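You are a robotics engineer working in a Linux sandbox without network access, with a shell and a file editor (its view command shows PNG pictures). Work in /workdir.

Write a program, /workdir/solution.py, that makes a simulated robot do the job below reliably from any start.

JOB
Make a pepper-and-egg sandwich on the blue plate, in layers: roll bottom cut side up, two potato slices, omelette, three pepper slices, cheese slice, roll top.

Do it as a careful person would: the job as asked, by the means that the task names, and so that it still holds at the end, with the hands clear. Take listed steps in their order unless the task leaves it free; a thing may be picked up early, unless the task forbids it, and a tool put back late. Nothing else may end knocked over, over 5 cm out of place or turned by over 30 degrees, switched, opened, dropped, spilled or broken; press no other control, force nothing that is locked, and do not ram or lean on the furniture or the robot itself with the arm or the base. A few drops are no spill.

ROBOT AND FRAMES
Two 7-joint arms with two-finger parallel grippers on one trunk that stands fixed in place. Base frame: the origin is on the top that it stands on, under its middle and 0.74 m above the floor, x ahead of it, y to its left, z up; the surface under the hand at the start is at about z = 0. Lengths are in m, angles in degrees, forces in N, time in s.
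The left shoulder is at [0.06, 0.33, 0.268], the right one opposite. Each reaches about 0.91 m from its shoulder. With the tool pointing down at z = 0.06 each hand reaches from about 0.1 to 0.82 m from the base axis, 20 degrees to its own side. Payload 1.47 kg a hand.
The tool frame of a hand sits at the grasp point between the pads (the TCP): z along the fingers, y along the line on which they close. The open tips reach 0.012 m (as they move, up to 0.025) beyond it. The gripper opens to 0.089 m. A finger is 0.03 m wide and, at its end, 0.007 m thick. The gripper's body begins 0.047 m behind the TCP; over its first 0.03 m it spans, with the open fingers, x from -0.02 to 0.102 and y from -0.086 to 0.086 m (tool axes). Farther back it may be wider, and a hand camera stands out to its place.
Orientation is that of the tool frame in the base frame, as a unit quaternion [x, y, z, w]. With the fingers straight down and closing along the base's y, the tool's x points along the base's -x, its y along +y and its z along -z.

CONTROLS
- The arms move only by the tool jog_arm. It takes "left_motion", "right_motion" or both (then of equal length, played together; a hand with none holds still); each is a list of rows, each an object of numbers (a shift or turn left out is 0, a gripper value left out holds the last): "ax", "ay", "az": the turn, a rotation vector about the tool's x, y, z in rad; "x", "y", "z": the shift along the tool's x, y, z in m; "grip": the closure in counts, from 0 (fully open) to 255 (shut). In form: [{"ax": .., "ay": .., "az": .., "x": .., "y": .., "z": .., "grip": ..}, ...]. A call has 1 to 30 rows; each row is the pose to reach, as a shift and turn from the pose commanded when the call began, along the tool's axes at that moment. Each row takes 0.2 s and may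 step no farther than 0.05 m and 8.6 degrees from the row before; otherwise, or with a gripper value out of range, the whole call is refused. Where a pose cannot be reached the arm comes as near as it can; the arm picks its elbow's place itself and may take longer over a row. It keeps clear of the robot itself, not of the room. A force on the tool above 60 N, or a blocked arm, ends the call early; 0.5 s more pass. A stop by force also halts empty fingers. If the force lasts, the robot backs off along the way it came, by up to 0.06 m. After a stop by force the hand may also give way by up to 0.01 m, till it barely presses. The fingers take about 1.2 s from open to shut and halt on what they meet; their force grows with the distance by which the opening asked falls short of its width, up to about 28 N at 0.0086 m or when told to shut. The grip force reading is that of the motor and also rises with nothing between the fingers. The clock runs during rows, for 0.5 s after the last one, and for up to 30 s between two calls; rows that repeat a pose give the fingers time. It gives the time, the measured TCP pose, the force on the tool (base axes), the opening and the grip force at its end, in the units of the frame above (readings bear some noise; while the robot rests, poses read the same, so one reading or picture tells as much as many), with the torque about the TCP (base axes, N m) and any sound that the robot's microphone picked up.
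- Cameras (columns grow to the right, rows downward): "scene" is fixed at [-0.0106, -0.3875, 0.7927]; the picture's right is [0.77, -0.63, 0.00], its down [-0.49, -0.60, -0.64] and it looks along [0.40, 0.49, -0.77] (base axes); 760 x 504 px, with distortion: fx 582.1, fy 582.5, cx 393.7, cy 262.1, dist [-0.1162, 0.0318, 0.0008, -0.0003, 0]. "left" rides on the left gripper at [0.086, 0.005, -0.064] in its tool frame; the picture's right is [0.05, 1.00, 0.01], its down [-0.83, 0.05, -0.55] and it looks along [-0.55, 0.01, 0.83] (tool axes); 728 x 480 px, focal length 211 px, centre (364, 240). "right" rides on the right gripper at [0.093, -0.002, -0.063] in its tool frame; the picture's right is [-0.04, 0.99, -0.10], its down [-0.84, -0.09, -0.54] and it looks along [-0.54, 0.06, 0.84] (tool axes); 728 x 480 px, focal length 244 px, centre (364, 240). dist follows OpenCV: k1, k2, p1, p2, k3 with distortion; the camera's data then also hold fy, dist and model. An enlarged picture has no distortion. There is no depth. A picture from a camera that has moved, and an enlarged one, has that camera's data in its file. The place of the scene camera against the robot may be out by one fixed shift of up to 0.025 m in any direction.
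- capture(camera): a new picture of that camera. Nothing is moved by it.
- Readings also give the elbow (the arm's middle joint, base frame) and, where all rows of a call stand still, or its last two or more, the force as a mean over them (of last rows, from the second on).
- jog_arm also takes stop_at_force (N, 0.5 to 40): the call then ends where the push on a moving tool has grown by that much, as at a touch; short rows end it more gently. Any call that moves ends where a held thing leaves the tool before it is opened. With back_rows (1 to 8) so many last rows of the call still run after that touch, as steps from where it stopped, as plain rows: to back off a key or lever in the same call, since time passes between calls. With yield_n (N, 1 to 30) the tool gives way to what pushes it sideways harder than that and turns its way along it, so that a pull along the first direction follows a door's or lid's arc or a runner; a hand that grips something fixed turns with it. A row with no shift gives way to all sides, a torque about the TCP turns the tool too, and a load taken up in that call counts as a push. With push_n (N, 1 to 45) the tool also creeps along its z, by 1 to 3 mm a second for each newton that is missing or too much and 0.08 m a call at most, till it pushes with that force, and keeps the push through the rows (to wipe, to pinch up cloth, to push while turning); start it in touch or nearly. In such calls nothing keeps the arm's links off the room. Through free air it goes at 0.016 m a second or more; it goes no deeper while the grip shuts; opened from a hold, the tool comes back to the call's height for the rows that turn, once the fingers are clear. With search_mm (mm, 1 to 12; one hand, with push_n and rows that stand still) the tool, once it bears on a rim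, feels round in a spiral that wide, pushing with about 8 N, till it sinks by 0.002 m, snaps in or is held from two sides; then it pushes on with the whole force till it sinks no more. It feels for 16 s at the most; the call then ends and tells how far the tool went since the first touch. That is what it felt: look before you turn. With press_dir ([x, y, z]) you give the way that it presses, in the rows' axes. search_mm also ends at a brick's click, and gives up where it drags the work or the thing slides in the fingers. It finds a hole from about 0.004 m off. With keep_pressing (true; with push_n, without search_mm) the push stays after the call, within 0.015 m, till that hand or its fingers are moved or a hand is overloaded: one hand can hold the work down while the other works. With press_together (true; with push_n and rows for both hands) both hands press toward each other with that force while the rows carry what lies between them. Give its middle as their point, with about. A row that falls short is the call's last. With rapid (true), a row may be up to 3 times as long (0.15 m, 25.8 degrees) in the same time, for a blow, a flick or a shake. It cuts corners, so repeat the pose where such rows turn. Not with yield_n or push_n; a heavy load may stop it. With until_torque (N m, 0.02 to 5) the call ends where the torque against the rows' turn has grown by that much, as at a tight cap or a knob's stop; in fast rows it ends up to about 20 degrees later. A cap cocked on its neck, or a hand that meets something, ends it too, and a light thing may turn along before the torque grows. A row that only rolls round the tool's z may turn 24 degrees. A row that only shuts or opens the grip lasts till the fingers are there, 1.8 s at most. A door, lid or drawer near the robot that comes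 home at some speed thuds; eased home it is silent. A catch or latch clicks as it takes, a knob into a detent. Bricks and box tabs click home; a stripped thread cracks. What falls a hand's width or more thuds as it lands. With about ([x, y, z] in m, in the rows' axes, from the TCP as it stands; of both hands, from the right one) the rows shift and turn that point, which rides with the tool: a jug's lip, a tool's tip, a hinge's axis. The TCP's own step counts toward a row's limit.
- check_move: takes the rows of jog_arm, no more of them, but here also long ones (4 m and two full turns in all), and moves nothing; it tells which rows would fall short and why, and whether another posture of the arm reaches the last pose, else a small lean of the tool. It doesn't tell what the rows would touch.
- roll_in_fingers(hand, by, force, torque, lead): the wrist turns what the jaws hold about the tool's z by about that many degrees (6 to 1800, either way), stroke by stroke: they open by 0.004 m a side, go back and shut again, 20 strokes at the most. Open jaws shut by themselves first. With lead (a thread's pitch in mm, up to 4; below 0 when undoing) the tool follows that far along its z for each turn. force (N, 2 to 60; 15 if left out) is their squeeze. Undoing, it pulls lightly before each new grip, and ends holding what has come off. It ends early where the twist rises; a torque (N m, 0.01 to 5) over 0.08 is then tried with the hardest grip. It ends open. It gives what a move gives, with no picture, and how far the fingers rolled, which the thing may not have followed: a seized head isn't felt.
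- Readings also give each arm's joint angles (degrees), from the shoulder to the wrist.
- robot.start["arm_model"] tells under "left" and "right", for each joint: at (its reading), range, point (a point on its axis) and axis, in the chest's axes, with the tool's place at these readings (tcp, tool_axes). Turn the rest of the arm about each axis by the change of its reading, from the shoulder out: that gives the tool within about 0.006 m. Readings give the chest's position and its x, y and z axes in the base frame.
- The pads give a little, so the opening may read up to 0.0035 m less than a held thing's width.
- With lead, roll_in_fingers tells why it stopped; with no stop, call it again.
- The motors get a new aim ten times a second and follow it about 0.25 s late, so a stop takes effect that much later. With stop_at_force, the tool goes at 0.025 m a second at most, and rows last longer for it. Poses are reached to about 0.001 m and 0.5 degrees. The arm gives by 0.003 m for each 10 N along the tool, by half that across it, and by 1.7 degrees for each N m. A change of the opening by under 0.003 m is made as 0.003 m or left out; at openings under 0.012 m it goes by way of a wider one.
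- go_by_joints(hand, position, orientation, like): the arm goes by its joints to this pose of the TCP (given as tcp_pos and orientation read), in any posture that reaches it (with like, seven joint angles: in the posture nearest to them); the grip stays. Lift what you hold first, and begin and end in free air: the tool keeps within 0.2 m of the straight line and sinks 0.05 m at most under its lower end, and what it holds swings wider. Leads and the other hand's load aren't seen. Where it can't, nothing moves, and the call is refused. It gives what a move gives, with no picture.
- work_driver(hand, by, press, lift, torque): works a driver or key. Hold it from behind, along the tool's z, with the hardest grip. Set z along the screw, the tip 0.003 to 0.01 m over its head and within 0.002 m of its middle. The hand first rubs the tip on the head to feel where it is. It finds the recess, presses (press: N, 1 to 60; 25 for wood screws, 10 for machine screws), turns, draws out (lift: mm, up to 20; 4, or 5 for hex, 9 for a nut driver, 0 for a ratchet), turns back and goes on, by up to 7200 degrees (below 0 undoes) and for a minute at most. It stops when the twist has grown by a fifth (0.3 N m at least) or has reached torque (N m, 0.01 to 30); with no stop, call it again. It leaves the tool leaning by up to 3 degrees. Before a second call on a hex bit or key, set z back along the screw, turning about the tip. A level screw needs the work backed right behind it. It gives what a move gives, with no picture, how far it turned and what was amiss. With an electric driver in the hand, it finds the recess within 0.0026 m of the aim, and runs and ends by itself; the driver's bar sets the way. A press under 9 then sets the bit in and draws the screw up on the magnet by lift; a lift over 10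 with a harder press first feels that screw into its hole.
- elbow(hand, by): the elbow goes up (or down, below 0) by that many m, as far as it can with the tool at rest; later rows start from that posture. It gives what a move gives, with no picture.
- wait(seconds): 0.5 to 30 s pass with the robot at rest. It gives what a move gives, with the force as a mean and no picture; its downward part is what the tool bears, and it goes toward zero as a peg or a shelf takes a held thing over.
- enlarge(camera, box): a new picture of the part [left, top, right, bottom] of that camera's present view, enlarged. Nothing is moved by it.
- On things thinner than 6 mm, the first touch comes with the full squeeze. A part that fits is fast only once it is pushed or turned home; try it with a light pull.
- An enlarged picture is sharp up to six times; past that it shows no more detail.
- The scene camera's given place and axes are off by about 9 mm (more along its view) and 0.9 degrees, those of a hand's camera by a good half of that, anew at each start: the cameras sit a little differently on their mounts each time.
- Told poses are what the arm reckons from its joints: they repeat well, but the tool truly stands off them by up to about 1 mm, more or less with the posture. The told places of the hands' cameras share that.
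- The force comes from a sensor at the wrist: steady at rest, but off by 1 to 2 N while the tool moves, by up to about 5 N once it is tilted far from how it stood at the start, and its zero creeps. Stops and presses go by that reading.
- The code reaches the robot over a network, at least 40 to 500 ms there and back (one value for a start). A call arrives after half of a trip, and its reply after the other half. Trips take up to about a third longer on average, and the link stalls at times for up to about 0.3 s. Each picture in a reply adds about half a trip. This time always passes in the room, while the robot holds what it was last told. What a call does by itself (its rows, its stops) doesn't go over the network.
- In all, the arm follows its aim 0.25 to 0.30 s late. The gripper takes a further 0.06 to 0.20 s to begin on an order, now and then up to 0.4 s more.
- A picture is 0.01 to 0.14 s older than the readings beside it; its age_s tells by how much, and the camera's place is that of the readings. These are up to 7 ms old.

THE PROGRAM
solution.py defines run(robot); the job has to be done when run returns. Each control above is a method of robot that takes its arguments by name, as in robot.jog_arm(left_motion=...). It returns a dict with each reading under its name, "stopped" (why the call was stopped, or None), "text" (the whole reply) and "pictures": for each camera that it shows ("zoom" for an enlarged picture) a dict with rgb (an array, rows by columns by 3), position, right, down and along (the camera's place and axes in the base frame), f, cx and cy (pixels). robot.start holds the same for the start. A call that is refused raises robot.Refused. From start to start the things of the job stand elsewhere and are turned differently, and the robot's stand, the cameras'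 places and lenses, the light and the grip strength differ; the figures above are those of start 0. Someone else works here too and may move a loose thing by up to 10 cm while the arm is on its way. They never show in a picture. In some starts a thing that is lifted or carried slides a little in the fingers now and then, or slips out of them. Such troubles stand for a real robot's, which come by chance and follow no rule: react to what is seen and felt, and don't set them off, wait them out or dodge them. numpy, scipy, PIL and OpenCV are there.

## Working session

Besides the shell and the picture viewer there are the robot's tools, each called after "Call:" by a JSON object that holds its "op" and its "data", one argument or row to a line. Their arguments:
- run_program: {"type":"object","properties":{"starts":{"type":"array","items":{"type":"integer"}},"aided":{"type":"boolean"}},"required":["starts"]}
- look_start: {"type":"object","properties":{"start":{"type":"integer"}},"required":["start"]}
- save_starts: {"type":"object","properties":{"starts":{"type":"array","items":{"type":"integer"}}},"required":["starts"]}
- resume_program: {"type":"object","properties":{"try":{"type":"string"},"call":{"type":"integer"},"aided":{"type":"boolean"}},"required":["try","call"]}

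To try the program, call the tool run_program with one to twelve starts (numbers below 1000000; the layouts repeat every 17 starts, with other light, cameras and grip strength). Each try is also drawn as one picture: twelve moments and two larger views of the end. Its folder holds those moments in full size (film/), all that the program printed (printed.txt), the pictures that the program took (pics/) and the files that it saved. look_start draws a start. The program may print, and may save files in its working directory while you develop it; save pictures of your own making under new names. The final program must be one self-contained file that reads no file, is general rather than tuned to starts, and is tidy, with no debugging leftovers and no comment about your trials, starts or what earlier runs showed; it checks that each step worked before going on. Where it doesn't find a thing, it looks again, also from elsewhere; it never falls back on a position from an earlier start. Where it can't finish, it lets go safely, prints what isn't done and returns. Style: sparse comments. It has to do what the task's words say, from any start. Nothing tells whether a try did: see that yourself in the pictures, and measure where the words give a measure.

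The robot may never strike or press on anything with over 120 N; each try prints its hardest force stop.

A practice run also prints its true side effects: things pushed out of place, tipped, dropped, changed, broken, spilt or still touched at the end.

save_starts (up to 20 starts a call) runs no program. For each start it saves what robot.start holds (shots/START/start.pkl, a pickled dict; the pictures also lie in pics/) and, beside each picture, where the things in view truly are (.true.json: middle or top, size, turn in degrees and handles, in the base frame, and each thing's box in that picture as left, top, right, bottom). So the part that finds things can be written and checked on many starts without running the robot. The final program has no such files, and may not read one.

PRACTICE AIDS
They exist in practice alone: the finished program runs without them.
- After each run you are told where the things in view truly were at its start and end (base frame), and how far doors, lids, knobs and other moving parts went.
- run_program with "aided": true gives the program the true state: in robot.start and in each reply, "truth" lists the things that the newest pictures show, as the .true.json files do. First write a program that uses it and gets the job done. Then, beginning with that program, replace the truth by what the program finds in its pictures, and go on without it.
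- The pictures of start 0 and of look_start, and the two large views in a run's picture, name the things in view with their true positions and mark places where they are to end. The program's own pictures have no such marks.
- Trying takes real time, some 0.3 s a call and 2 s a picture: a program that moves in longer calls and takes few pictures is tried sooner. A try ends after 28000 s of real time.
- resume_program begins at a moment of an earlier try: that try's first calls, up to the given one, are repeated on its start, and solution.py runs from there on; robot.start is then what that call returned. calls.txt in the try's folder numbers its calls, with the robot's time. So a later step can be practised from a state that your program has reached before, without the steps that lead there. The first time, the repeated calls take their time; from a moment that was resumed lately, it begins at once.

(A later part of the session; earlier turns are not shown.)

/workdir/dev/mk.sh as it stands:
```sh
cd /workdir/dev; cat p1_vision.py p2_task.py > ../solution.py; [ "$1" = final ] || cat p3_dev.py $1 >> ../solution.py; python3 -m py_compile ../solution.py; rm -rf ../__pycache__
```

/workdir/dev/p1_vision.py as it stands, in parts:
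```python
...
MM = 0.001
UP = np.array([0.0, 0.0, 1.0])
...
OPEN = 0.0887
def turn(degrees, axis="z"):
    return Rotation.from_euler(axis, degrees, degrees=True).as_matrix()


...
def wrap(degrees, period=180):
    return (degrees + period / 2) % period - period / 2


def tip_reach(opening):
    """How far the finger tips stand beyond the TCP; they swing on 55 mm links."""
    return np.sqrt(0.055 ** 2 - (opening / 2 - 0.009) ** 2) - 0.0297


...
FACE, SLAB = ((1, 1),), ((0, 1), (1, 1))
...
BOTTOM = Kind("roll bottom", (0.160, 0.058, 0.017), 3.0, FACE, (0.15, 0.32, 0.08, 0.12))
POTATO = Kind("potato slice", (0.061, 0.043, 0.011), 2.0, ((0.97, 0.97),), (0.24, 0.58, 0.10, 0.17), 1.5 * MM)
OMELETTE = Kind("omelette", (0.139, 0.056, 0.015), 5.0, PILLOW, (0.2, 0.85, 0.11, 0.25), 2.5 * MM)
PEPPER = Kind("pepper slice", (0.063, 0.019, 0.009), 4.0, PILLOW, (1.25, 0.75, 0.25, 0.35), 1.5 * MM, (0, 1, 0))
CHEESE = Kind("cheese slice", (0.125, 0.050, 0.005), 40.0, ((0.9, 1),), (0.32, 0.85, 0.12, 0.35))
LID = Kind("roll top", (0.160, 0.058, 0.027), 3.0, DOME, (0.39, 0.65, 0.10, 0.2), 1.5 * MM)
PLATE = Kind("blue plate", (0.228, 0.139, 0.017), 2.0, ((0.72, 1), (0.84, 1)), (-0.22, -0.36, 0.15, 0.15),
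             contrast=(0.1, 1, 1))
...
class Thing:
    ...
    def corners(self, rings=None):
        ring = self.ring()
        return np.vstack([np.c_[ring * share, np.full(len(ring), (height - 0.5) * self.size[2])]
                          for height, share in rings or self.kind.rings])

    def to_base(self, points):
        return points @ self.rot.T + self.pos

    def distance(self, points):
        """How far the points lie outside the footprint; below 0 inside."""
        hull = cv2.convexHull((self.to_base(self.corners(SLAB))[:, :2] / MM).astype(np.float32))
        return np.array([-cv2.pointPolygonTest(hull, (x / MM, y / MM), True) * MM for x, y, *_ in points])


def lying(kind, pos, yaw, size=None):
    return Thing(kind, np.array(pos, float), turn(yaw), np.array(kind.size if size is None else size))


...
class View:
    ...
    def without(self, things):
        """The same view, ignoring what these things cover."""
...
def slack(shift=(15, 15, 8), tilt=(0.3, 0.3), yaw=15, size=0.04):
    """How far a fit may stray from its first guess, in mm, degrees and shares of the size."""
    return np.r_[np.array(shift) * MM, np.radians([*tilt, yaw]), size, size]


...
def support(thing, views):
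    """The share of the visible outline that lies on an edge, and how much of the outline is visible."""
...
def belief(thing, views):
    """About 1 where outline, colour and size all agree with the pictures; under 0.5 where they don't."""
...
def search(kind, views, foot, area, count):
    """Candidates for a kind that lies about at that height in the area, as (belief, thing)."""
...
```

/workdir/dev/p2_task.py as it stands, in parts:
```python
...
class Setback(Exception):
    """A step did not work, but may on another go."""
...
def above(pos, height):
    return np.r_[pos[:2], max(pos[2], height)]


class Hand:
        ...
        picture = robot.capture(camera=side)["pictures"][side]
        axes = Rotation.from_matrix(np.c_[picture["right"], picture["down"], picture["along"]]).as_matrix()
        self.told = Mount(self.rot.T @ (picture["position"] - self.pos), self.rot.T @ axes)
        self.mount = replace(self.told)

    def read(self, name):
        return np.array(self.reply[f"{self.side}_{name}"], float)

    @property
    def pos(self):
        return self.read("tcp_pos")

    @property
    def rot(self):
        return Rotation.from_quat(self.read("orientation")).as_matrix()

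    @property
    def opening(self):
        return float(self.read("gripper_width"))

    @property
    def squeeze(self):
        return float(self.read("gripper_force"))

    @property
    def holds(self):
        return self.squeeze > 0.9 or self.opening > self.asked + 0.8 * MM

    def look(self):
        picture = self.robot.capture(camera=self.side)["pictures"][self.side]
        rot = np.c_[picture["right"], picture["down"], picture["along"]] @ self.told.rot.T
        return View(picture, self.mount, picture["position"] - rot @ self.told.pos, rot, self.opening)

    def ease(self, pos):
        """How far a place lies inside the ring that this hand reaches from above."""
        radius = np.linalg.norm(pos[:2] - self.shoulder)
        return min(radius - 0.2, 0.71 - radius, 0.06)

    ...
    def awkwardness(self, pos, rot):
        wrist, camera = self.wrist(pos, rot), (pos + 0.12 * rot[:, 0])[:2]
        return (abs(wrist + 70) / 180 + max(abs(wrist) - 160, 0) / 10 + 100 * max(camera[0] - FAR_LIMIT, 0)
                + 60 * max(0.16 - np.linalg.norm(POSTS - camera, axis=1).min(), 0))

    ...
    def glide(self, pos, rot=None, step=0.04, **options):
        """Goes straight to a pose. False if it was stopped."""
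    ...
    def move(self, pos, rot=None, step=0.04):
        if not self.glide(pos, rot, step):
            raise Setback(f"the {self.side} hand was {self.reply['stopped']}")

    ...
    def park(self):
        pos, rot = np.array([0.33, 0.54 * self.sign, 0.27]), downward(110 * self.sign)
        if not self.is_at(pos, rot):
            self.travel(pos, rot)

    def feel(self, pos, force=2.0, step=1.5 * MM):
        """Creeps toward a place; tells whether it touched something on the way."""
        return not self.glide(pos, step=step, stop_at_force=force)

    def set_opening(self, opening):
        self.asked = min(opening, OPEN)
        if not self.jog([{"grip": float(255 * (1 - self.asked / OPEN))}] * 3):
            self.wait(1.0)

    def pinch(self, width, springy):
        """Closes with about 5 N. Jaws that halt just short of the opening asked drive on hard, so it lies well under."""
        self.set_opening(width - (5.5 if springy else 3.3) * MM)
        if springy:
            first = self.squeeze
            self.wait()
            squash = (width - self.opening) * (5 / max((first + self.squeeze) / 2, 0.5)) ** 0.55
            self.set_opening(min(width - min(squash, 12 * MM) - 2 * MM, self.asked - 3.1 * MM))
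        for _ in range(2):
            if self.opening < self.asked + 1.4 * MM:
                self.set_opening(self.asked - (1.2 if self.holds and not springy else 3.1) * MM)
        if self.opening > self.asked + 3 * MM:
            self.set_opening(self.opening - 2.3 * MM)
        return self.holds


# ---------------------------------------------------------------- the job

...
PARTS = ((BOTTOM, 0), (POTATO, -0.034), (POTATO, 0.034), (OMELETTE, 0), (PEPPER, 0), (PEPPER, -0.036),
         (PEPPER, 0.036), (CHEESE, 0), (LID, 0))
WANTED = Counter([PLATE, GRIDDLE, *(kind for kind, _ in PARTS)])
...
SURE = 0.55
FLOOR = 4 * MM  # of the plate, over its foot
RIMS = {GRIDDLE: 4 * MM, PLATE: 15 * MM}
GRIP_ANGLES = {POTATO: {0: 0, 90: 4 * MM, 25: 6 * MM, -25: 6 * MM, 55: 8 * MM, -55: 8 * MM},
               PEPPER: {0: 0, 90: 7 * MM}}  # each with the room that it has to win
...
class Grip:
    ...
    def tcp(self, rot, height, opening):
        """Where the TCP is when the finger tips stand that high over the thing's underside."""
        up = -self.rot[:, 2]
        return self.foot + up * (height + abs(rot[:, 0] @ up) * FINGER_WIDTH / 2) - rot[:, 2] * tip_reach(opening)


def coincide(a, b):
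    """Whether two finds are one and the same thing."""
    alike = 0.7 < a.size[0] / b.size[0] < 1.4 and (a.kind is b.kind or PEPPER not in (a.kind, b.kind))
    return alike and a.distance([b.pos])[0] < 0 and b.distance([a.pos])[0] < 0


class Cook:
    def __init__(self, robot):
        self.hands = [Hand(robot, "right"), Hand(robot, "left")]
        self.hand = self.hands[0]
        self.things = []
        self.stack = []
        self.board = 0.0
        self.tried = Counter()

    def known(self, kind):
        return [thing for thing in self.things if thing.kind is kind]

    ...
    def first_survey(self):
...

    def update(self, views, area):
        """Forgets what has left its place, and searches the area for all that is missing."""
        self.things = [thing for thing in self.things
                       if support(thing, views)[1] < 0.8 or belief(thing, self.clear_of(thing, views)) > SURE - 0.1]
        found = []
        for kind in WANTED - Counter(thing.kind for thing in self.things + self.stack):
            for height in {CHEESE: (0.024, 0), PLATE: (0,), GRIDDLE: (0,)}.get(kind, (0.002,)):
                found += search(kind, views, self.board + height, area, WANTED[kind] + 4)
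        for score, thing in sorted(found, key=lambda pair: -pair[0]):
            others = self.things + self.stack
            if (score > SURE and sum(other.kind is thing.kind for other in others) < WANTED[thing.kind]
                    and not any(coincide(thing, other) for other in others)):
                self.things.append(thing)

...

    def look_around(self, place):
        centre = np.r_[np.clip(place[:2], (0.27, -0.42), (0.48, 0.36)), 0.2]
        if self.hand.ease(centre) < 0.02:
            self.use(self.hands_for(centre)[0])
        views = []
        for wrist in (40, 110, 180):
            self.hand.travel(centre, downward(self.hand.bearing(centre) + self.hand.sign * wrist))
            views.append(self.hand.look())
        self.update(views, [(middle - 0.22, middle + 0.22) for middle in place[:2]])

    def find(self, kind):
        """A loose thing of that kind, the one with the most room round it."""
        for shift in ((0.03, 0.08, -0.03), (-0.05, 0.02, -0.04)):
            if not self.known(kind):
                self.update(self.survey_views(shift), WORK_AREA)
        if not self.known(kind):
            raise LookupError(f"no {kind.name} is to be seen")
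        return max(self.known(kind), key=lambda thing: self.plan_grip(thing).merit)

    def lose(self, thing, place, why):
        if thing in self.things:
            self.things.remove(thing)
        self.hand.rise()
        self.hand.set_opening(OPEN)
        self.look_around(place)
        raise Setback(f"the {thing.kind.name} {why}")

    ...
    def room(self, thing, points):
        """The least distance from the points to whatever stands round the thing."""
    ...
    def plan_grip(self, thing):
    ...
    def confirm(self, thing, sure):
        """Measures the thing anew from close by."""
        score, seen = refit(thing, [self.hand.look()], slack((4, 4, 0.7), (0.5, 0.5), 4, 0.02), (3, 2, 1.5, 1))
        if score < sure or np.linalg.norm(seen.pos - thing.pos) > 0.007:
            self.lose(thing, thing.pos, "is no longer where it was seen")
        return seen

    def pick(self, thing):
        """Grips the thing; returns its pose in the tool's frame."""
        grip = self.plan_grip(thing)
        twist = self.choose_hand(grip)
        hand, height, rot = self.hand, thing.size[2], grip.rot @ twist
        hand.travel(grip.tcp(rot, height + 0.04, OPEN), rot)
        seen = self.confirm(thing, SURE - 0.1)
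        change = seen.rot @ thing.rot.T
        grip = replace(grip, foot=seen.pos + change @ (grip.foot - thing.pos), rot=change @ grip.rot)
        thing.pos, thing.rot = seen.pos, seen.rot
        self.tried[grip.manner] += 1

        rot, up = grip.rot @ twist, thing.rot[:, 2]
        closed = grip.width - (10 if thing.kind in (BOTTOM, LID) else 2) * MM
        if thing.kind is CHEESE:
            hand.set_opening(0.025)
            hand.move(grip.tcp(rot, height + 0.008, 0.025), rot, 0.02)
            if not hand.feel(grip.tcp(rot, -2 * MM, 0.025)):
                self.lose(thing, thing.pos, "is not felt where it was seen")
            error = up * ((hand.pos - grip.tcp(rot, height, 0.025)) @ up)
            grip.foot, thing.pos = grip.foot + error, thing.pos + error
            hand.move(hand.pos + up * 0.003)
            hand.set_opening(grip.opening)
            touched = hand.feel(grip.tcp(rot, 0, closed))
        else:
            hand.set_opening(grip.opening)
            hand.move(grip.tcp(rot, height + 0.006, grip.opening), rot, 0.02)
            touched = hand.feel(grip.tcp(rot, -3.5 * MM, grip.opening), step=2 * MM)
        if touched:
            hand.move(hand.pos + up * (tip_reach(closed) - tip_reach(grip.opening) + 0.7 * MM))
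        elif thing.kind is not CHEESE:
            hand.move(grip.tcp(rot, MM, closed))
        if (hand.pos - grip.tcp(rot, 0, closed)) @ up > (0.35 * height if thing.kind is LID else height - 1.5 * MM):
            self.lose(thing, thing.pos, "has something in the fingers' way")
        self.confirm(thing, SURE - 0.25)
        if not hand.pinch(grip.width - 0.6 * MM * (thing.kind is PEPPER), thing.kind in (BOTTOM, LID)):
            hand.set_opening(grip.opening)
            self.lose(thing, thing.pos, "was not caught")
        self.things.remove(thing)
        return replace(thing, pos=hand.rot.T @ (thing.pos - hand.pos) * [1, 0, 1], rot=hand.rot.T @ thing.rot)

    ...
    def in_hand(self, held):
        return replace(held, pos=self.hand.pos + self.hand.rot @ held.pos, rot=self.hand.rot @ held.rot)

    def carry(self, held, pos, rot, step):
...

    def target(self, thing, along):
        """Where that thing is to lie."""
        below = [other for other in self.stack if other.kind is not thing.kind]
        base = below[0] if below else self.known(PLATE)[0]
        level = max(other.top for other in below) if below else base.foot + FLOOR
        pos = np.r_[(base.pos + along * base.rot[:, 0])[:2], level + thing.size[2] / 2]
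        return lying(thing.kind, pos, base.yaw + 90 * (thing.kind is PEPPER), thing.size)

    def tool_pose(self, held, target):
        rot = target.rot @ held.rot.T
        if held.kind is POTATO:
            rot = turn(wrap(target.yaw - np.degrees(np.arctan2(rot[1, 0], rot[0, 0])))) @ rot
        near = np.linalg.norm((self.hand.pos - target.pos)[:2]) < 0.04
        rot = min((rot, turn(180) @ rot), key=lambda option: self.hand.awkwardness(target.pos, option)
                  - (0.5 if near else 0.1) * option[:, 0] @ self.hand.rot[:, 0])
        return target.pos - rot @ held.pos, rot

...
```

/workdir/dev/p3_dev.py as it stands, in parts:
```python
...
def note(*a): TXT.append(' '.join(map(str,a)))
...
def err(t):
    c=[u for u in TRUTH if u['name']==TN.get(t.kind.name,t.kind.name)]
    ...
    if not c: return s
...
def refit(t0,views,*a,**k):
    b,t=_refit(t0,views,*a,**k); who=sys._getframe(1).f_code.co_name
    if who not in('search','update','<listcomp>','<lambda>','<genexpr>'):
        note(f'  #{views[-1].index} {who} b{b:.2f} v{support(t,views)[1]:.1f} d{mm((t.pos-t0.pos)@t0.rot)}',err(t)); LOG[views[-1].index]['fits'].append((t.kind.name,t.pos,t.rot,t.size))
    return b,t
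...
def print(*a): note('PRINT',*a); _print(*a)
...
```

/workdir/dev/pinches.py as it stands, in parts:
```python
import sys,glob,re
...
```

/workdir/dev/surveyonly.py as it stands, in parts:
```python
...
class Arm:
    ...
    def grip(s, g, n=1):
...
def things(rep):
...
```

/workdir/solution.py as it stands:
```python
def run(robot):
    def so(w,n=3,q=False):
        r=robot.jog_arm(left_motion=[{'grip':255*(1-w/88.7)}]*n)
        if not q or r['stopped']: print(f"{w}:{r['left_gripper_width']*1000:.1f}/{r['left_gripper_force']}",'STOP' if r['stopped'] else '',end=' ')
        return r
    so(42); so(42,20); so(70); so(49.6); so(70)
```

```bash
cd /workdir && python3 - <<'EOF'
s=open('dev/p2_task.py').read()
def sub(a,b,new):
    global s
    i=s.index(a); j=s.index(b,i) if b else len(s)
    s=s[:i]+new+s[j:]
def rep(a,b):
    global s
    assert s.count(a)==1,(a,s.count(a)); s=s.replace(a,b)
sub("    def pinch(","# ---------------------------------------------------------------- the job",'''    def pinch(self, opening):
        """Closes in one go, since jaws that halt just short of the opening asked drive on hard; then eases off."""
        self.set_opening(opening)
        if not self.holds:
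            self.set_opening(opening - 3.5 * MM)
        if self.opening > self.asked + 2.8 * MM:
            self.set_opening(self.opening - 2.1 * MM)
        return self.holds


''')
rep('''GRIP_ANGLES =''','''PINCH = {BOTTOM: 14.3 * MM, POTATO: 3.8 * MM, OMELETTE: 3.8 * MM, PEPPER: 4.1 * MM, CHEESE: 3.2 * MM,
         LID: 13.7 * MM}  # how far under its seen width the jaws are sent
GRIP_ANGLES =''')
rep('''        self.stack = []
''','''        self.laid = {}
''')
rep('''    def known(self''','''    @property
    def stack(self):
        return [self.laid[part] for part in sorted(self.laid)]

    @property
    def top_layer(self):
        return [thing for thing in self.stack if thing.kind is self.stack[-1].kind]

    def known(self''')
sub("    def update(self","    def look_around",'''    def is_gone(self, thing, views, least=0.8):
        """Whether the views show enough of the thing's place, and not the thing."""
        views = [view.without(self.stack) for view in views] if thing.kind is PLATE else views
        return (support(thing, views)[1] > least
                and refit(thing, views, slack((2, 2, 1), yaw=2, size=0.005), (2, 1.5, 1))[0] < SURE - 0.12)

    def add_finds(self, kinds, views, area):
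        found = []
        for kind in kinds:
            heights = [self.board + height for height in {CHEESE: (0.024, 0), PLATE: (0,)}.get(kind, (0.002,))]
            if self.stack and kind not in RIMS:
                heights.append(self.level(kind))
            for height in heights:
                found += search(kind, views, height, area, WANTED[kind] + 4)
        for score, thing in sorted(found, key=lambda pair: -pair[0]):
            rivals = [other for other in self.things + self.stack if coincide(thing, other)]
            if score > SURE and thing.kind in self.missing() and all(
                    other in self.stack and other.top < thing.pos[2] and belief(other, views) < score for other in rivals):
                self.things.append(thing)

    def missing(self):
        return WANTED - Counter(thing.kind for thing in self.things + self.stack)

    def update(self, views, area):
        """Forgets what has left its place, and searches the area for all that is missing."""
        self.things = [thing for thing in self.things if not self.is_gone(thing, views)]
        if PLATE in self.missing():
            self.add_finds([PLATE], views, area)
        for plate in self.known(PLATE):
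            for thing in self.stack:
                swing = turn(wrap(plate.yaw - self.plate.yaw))
                thing.pos = np.r_[plate.pos[:2], self.plate.pos[2]] + swing @ (thing.pos - self.plate.pos)
                thing.rot = swing @ thing.rot
            self.plate = plate
            gone = [thing for thing in self.top_layer if self.is_gone(thing, views)]
            self.add_finds(self.missing(), views, area)
            gone = [thing for thing in gone if not any(
                other.pos[2] > thing.top and other.distance([thing.pos])[0] < 0.02 for other in self.things)]
            self.laid = {part: thing for part, thing in self.laid.items() if thing not in gone}
            self.add_finds({thing.kind for thing in gone}, views, area)

''')
rep('''        self.board = 0.0
''','''        self.plate = None
        self.board = 0.0
''')
rep('''        """A loose thing of that kind, the one with the most room round it."""''','''        """A loose thing of that kind: one that lies in the way on the plate, else the one with the most room."""''')
rep('''key=lambda thing: self.plan_grip(thing).merit)''','''
                   key=lambda thing: (self.plate.distance([thing.pos])[0] < 0, self.plan_grip(thing).merit))''')
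rep("return max(self.known(kind), \n","return max(self.known(kind),\n")
rep('''rot=change @ grip.rot)
''','''rot=change @ grip.rot,
                       width=grip.width * np.sqrt(seen.size[1] / thing.size[1]))
''')
rep("closed = grip.width - (10 if thing.kind in (BOTTOM, LID) else 2) * MM","closed = grip.width - PINCH[thing.kind] + 2.5 * MM")
sub("        if touched:\n","        self.confirm(thing, SURE - 0.25)",'''        short = (hand.pos - grip.tcp(rot, 0, grip.opening)) @ up
        if short > (0.4 * height if thing.kind is LID else height - 1.5 * MM):
            self.lose(thing, thing.pos, "has something in the fingers' way")
        spare = 0.6 * MM if thing.kind in (CHEESE, LID) or short > 4 * MM else 2 * MM
        if touched:
            hand.move(hand.pos + up * (tip_reach(closed) - tip_reach(grip.opening) + spare))
        elif thing.kind is not CHEESE:
            hand.move(grip.tcp(rot, spare, closed))
''')
rep("hand.pinch(grip.width - 0.6 * MM * (thing.kind is PEPPER), thing.kind in (BOTTOM, LID))","hand.pinch(grip.width - PINCH[thing.kind])")
sub("    def target(self","    def tool_pose",'''    def level(self, kind):
        return max([thing.top for thing in self.stack if thing.kind is not kind] + [self.plate.foot + FLOOR])

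    def target(self, thing, along):
        """Where that thing is to lie."""
        base = self.laid.get(0, self.plate)
        pos = np.r_[(base.pos + along * base.rot[:, 0])[:2], self.level(thing.kind) + thing.size[2] / 2]
        return lying(thing.kind, pos, base.yaw + 90 * (thing.kind is PEPPER), thing.size)

''')
sub("    def tool_pose",None,'''    def tool_pose(self, held, target, like=None):
        """The tool's pose that lays the thing there: the handier of the two, or the one turned like a given one."""
        rot = target.rot @ held.rot.T
        if held.kind is POTATO:
            rot = turn(wrap(target.yaw - np.degrees(np.arctan2(rot[1, 0], rot[0, 0])))) @ rot
        rot = min((rot, turn(180) @ rot), key=lambda option: self.hand.awkwardness(target.pos, option)
                  if like is None else -option[:, 0] @ like[:, 0])
        return target.pos - rot @ held.pos, rot

    def measure_held(self, held, view):
        """How the thing sits in the fingers now; it may have slid."""
        hand, thing = self.hand, self.in_hand(held)
        if held.kind in (BOTTOM, LID):
            thing.size = np.array([held.size[0], hand.opening, held.size[2]])
            thing.kind = replace(held.kind, size=tuple(thing.size))
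        unmoved, _ = refit(thing, [view], slack((1, 1, 1.5), (1, 1), 2, 0.01), (2, 1.5, 1))
        score, seen = refit(thing, [view], slack((6, 2, 4), (1, 6), 2, 0.005), shifts=(0, -0.012, 0.012))
        if score < max(SURE - 0.1, unmoved + 0.06):
            return held
        return replace(held, pos=hand.rot.T @ (seen.pos - hand.pos), rot=hand.rot.T @ seen.rot)

    def bring(self, held, pos, rot):
        """Carries the thing over a place, clear of all that stands about."""
        thing = self.in_hand(held)
        height = self.hand.pos[2] - thing.to_base(thing.corners(SLAB))[:, 2].min() + 0.018 + max(
            self.board + 0.025, *(other.top for other in self.things + self.stack))
        if self.hand.pos[2] < height - 0.004:
            self.carry(held, above(self.hand.pos, height), None, 0.015)
        self.carry(held, above(pos, self.hand.pos[2]), rot, 0.035)

    def lay(self, held, pos, rot):
        """Sets the thing down by touch and lets go; returns where it was left."""
        hand = self.hand
        self.bring(held, pos, rot)
        self.carry(held, pos + UP * 0.009, rot, 0.01)
        hand.feel(pos - UP * 0.007, 1.8, 1.2 * MM)
        thing = self.in_hand(held)
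        hand.glide(hand.pos + UP * 0.6 * MM)
        hand.set_opening(max(hand.opening, held.size[1]) + 0.008)
        hand.move(hand.pos + UP * 0.065, step=0.015)
        hand.set_opening(OPEN)
        return thing

    def place(self, held, target):
        """Halts beside the sandwich, where both it and the held thing show well, and then lays the thing on it."""
        hand, origin = self.hand, (self.hand.pos, self.hand.rot)
        pos, rot = self.tool_pose(held, target)
        beside = max((pos + side * 0.075 * self.plate.rot[:, 1] for side in (-1, 1)),
                     key=lambda place: 20 * hand.ease(place) - hand.awkwardness(place, rot) + 2 * place[0])
        try:
            self.bring(held, beside, rot)
            view = hand.look()
            held = self.measure_held(held, view)
            views = [view.without([self.in_hand(held)])]
            if self.doubts < 2 and any(self.is_gone(thing, views, 0.45) for thing in [self.plate] + self.top_layer):
                self.doubts += 1
                raise Setback("the sandwich is not as it was left")
            return self.lay(held, *self.tool_pose(held, target, rot))
        except (Setback, hand.robot.Refused):
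            if hand.holds:
                self.lay(held, *origin)
                self.look_around((origin[0] + target.pos) / 2)
            raise

    def check(self, thing, target):
        """Looks how the thing has come to lie; returns it if that will do."""
        thing = lying(thing.kind, np.r_[thing.pos[:2], target.pos[2]], thing.yaw, thing.size)
        score, thing = refit(thing, [self.hand.look()], slack((5, 5, 1), (1, 1), 5, 0.005),
                             shifts=np.array([0, -0.12, 0.12]) * thing.size[0])
        if score < SURE - 0.1:
            self.lose(thing, target.pos, "is not seen where it was laid")
        if np.linalg.norm((thing.pos - target.pos)[:2]) > 0.008 + 0.002 * self.tried.total():
            self.lose(thing, target.pos, "lies askew")
        return thing

    def add(self, part):
        kind, along = PARTS[part]
        self.find(PLATE)
        held = self.pick(self.find(kind))
        target = self.target(held, along)
        self.laid[part] = self.check(self.place(held, target), target)
        self.tried.clear()
        self.doubts = 0

    def to_do(self):
        return [part for part in range(len(PARTS)) if part not in self.laid]

    def build(self):
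        setbacks = Counter()
        self.first_survey()
        while self.to_do():
            part = self.to_do()[0]
            try:
                self.add(part)
            except Setback as setback:
                setbacks[part] += 1
                if setbacks[part] == 8:
                    raise
                print(f"Trying again: {setback}.")


def run(robot):
    cook = Cook(robot)
    try:
        cook.build()
    except (Setback, LookupError, robot.Refused) as setback:
        print(f"Not finished: {setback}. Still to be laid: {', '.join(PARTS[part][0].name for part in cook.to_do())}.")
    cook.hand.park()
''')
rep('''        self.tried = Counter()
''','''        self.tried = Counter()
        self.doubts = 0
''')
rep('''        return self.squeeze > 0.9 or self.opening > self.asked + 0.8 * MM''','''        return self.asked < OPEN and (self.squeeze > 1.2 or self.opening > self.asked + 0.8 * MM)''')
open('dev/p2_task.py','w').write(s)

s=open('dev/p3_dev.py').read()
rep("if who not in('search','update','<listcomp>','<lambda>','<genexpr>'):","if who not in('search','update','<listcomp>','<lambda>','<genexpr>') and len(views)==1:")
s+='''

_build=Cook.build
def build(self):
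    try: _build(self)
    finally:
        note('END'); [note('   S',err(t)) for t in self.stack]
Cook.build=build
'''
open('dev/p3_dev.py','w').write(s)
EOF
cat > dev/x2.py <<'EOF'
for k in (POTATO,OMELETTE,PEPPER,CHEESE): PINCH[k]+=2.5*MM
EOF
bash dev/mk.sh x2.py
```

```text
(no output)
```

Call:
{"op": "run_program", "data": {
  "starts": [10,3],
  "aided": true
}}

```text
start 10: the program ran to its end; ended at 432 s after 238 calls; force stops 0; side effects: none; picture: runs/022_start10/film.png
truly, at the start (base frame, m): roll bottom middle [0.49, 0.315, 0.011], turned 37.0 degrees; potato slice middle [0.441, -0.333, 0.013], turned -48.0 degrees; potato slice middle [0.51, -0.335, 0.013], turned -142.0 degrees; omelette middle [0.352, -0.291, 0.015], turned 119.0 degrees; roasted pepper slice middle [0.39, -0.217, 0.011], turned -117.0 degrees; roasted pepper slice middle [0.451, -0.228, 0.011], turned -94.0 degrees; roasted pepper slice middle [0.51, -0.233, 0.011], turned -50.0 degrees; cheese slice middle [0.29, 0.18, 0.029], turned 0.0 degrees; roll top middle [0.227, -0.001, 0.013], turned 102.0 degrees; blue oval plate middle [0.374, -0.043, 0.011], turned -71.0 degrees; cheddar block middle [0.29, 0.183, 0.015], turned 160.0 degrees; beech cutting board middle [0.394, -0.045, -0.003], turned -85.0 degrees; black griddle middle [0.421, -0.277, 0.01], turned 101.0 degrees
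truly, at the end (base frame, m): roll bottom middle [0.375, -0.042, 0.016], turned 110.0 degrees; omelette middle [0.375, -0.043, 0.044], turned 109.0 degrees; roasted pepper slice middle [0.364, -0.008, 0.055], turned 20.0 degrees; roasted pepper slice middle [0.386, -0.077, 0.055], turned -160.0 degrees; roasted pepper slice middle [0.376, -0.042, 0.055], turned 19.0 degrees; roll top middle [0.374, -0.043, 0.078], turned 110.0 degrees; blue oval plate middle [0.374, -0.043, 0.011], turned -71.0 degrees; napkin middle [0.23, -0.624, 0.008], its own corners [[0.275, -0.591, -0.008], [0.331, -0.661, -0.008], [0.235, -0.692, -0.008], [0.137, -0.508, -0.008]], 33% lying open; black griddle middle [0.421, -0.277, 0.01], turned 101.0 degrees; cheddar block middle [0.29, 0.183, 0.015], turned 160.0 degrees

start 3: the program ran to its end; ended at 437 s after 252 calls; force stops 0; side effects: none; picture: runs/022_start3/film.png
truly, at the start (base frame, m): roll bottom middle [0.398, 0.196, 0.016], turned 91.0 degrees; potato slice middle [0.371, -0.256, 0.017], turned 105.0 degrees; potato slice middle [0.443, -0.268, 0.017], turned -19.0 degrees; omelette middle [0.279, -0.233, 0.019], turned 90.0 degrees; roasted pepper slice middle [0.331, -0.16, 0.015], turned -76.0 degrees; roasted pepper slice middle [0.385, -0.179, 0.015], turned -89.0 degrees; roasted pepper slice middle [0.429, -0.133, 0.015], turned 135.0 degrees; cheese slice middle [0.222, 0.249, 0.035], turned -87.0 degrees; roll top middle [0.307, 0.277, 0.021], turned 111.0 degrees; blue oval plate middle [0.289, 0.052, 0.016], turned -101.0 degrees; black griddle middle [0.343, -0.217, 0.014], turned 104.0 degrees; cheddar block middle [0.222, 0.252, 0.02], turned 102.0 degrees; beech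 cutting board middle [0.319, 0.016, 0.001], turned -85.0 degrees
truly, at the end (base frame, m): roll bottom middle [0.292, 0.051, 0.021], turned 79.0 degrees; omelette middle [0.292, 0.052, 0.048], turned 78.0 degrees; roasted pepper slice middle [0.283, 0.015, 0.06], turned 169.0 degrees; roasted pepper slice middle [0.292, 0.051, 0.06], turned -10.0 degrees; roasted pepper slice middle [0.3, 0.087, 0.06], turned 169.0 degrees; cheese slice middle [0.291, 0.05, 0.066], turned -101.0 degrees; roll top middle [0.291, 0.05, 0.082], turned 79.0 degrees; blue oval plate middle [0.289, 0.052, 0.016], turned -101.0 degrees; napkin middle [0.191, -0.552, 0.013], its own corners [[0.236, -0.518, -0.004], [0.293, -0.587, -0.004], [0.197, -0.62, -0.004], [0.095, -0.438, -0.004]], 33% lying open; cheddar block middle [0.222, 0.252, 0.02], turned 102.0 degrees; black griddle middle [0.343, -0.217, 0.014], turned 104.0 degrees
```

```bash
cd /workdir && python3 dev/pinches.py '022*' . ; cat > dev/stats.py <<'EOF'
import sys,glob,re,numpy as np,collections
B=collections.defaultdict(list)
for d in sorted(sum((glob.glob('/workdir/runs/'+g) for g in sys.argv[1:]),[])):
    prev=None
    for l in open(d+'/notes.txt'):
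        m=re.match(r'  #(\d+) (\w+) b(-?[\d.]+) v([\d.]+) d\[([^]]*)\] ([a-z ]+) \[(?:.*ERR \[([^]]*)\])?',l)
        if not m: continue
        who=m[2]; key=(who,m[6])
        if who in('confirm','measure_held'):
            who+='2' if prev==key else '1'; prev=None if prev==key else key
        else: prev=None
        e=np.hypot(*list(map(float,m[7].split()))[:2]) if m[7] else 0
        B[who,m[6].replace('roll ','')[:3]].append((float(m[3]),e,d.split('start')[-1]+'#'+m[1],float(m[4])))
for who in sorted({w for w,_ in B}):
    print(who,'; '.join(f"{k} {np.median([x[0] for x in v]):.2f} min {min(v)[0]:.2f}({min(v)[2]}) e{max(x[1] for x in v):.0f}({max(v,key=lambda x:x[1])[2]})" for (w,k),v in B.items() if w==who))
EOF
python3 dev/stats.py '022*'; bash dev/mk.sh
```

```text
10 bot -2.1+2.1:4.3; pot -5.5+5.5:16.5 -5.5+2.1:6.3 | -5.9+5.9:15.8 -5.9+2.1:3.8; ome -4.0+4.0:9.9 -4.5+2.6:6.9; pep -3.5+3.5:8.3 -3.5+2.1:6.2 | -3.6+3.6:10.1 -3.9+2.4:4.5 | -4.0+4.0:9.7 -4.0+2.1:6.5; che -6.3+6.3:15.6 -6.5+2.3:4.9; top -1.8+1.8:4.3
3 bot -2.3+2.3:5.5; pot -6.5+6.5:16.4 -6.5+2.1:6.0 | -6.7+6.7:16.0 -6.7+2.1:7.2; ome -4.0+4.0:12.9 -4.8+2.9:8.2; pep -5.6+5.6:15.6 -6.1+2.6:7.4 | -5.7+5.7:16.1 -6.2+2.6:6.0 | -6.0+6.0:17.2 -6.4+2.5:5.6; che -5.3+5.3:15.8 -5.3+2.1:7.2; top -2.2+2.2:5.4
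check bot 0.96 min 0.95(10#11) e1(3#11); pot 0.75 min 0.66(10#15) e1(10#15); ome 0.80 min 0.73(3#23) e1(3#23); pep 0.90 min 0.82(10#27) e2(3#35); che 0.70 min 0.64(10#39) e1(3#39); top 0.78 min 0.76(3#43) e0(10#43)
confirm1 bot 0.95 min 0.92(3#8) e1(3#8); pot 0.86 min 0.82(10#16) e1(3#16); ome 0.88 min 0.80(3#20) e1(10#20); pep 0.94 min 0.92(10#28) e2(3#28); che 0.84 min 0.79(10#36) e2(10#36); top 0.72 min 0.66(3#40) e1(10#40)
confirm2 bot 0.89 min 0.83(3#9) e1(10#9); pot 0.86 min 0.83(10#17) e2(3#17); ome 0.89 min 0.82(3#21) e2(3#21); pep 0.91 min 0.85(3#33) e3(3#29); che 0.83 min 0.81(10#37) e3(3#37); top 0.69 min 0.67(10#41) e1(10#41)
is_gone blu 0.92 min 0.86(10#38) e2(10#14); bot 0.90 min 0.89(3#14) e2(10#14); pot 0.77 min 0.73(3#22) e3(10#22); ome 0.87 min 0.84(3#26) e2(10#26); pep 0.72 min 0.62(3#38) e3(10#38); che 0.75 min 0.73(3#42) e1(3#42)
measure_held1 bot 0.89 min 0.89(3#10) e1(10#10); pot 0.84 min 0.80(3#14) e1(10#14); ome 0.81 min 0.77(3#22) e1(3#22); pep 0.69 min 0.50(10#34) e1(3#34); che 0.74 min 0.60(10#38) e2(3#38); top 0.70 min 0.68(10#42) e1(10#42)
measure_held2 bot 0.89 min 0.88(10#10) e1(10#10); pot 0.90 min 0.85(3#14) e9(3#18); ome 0.81 min 0.77(3#22) e1(10#22); pep 0.68 min 0.48(10#26) e2(10#26); che 0.82 min 0.77(10#38) e3(10#38); top 0.69 min 0.65(10#42) e1(10#42)
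```

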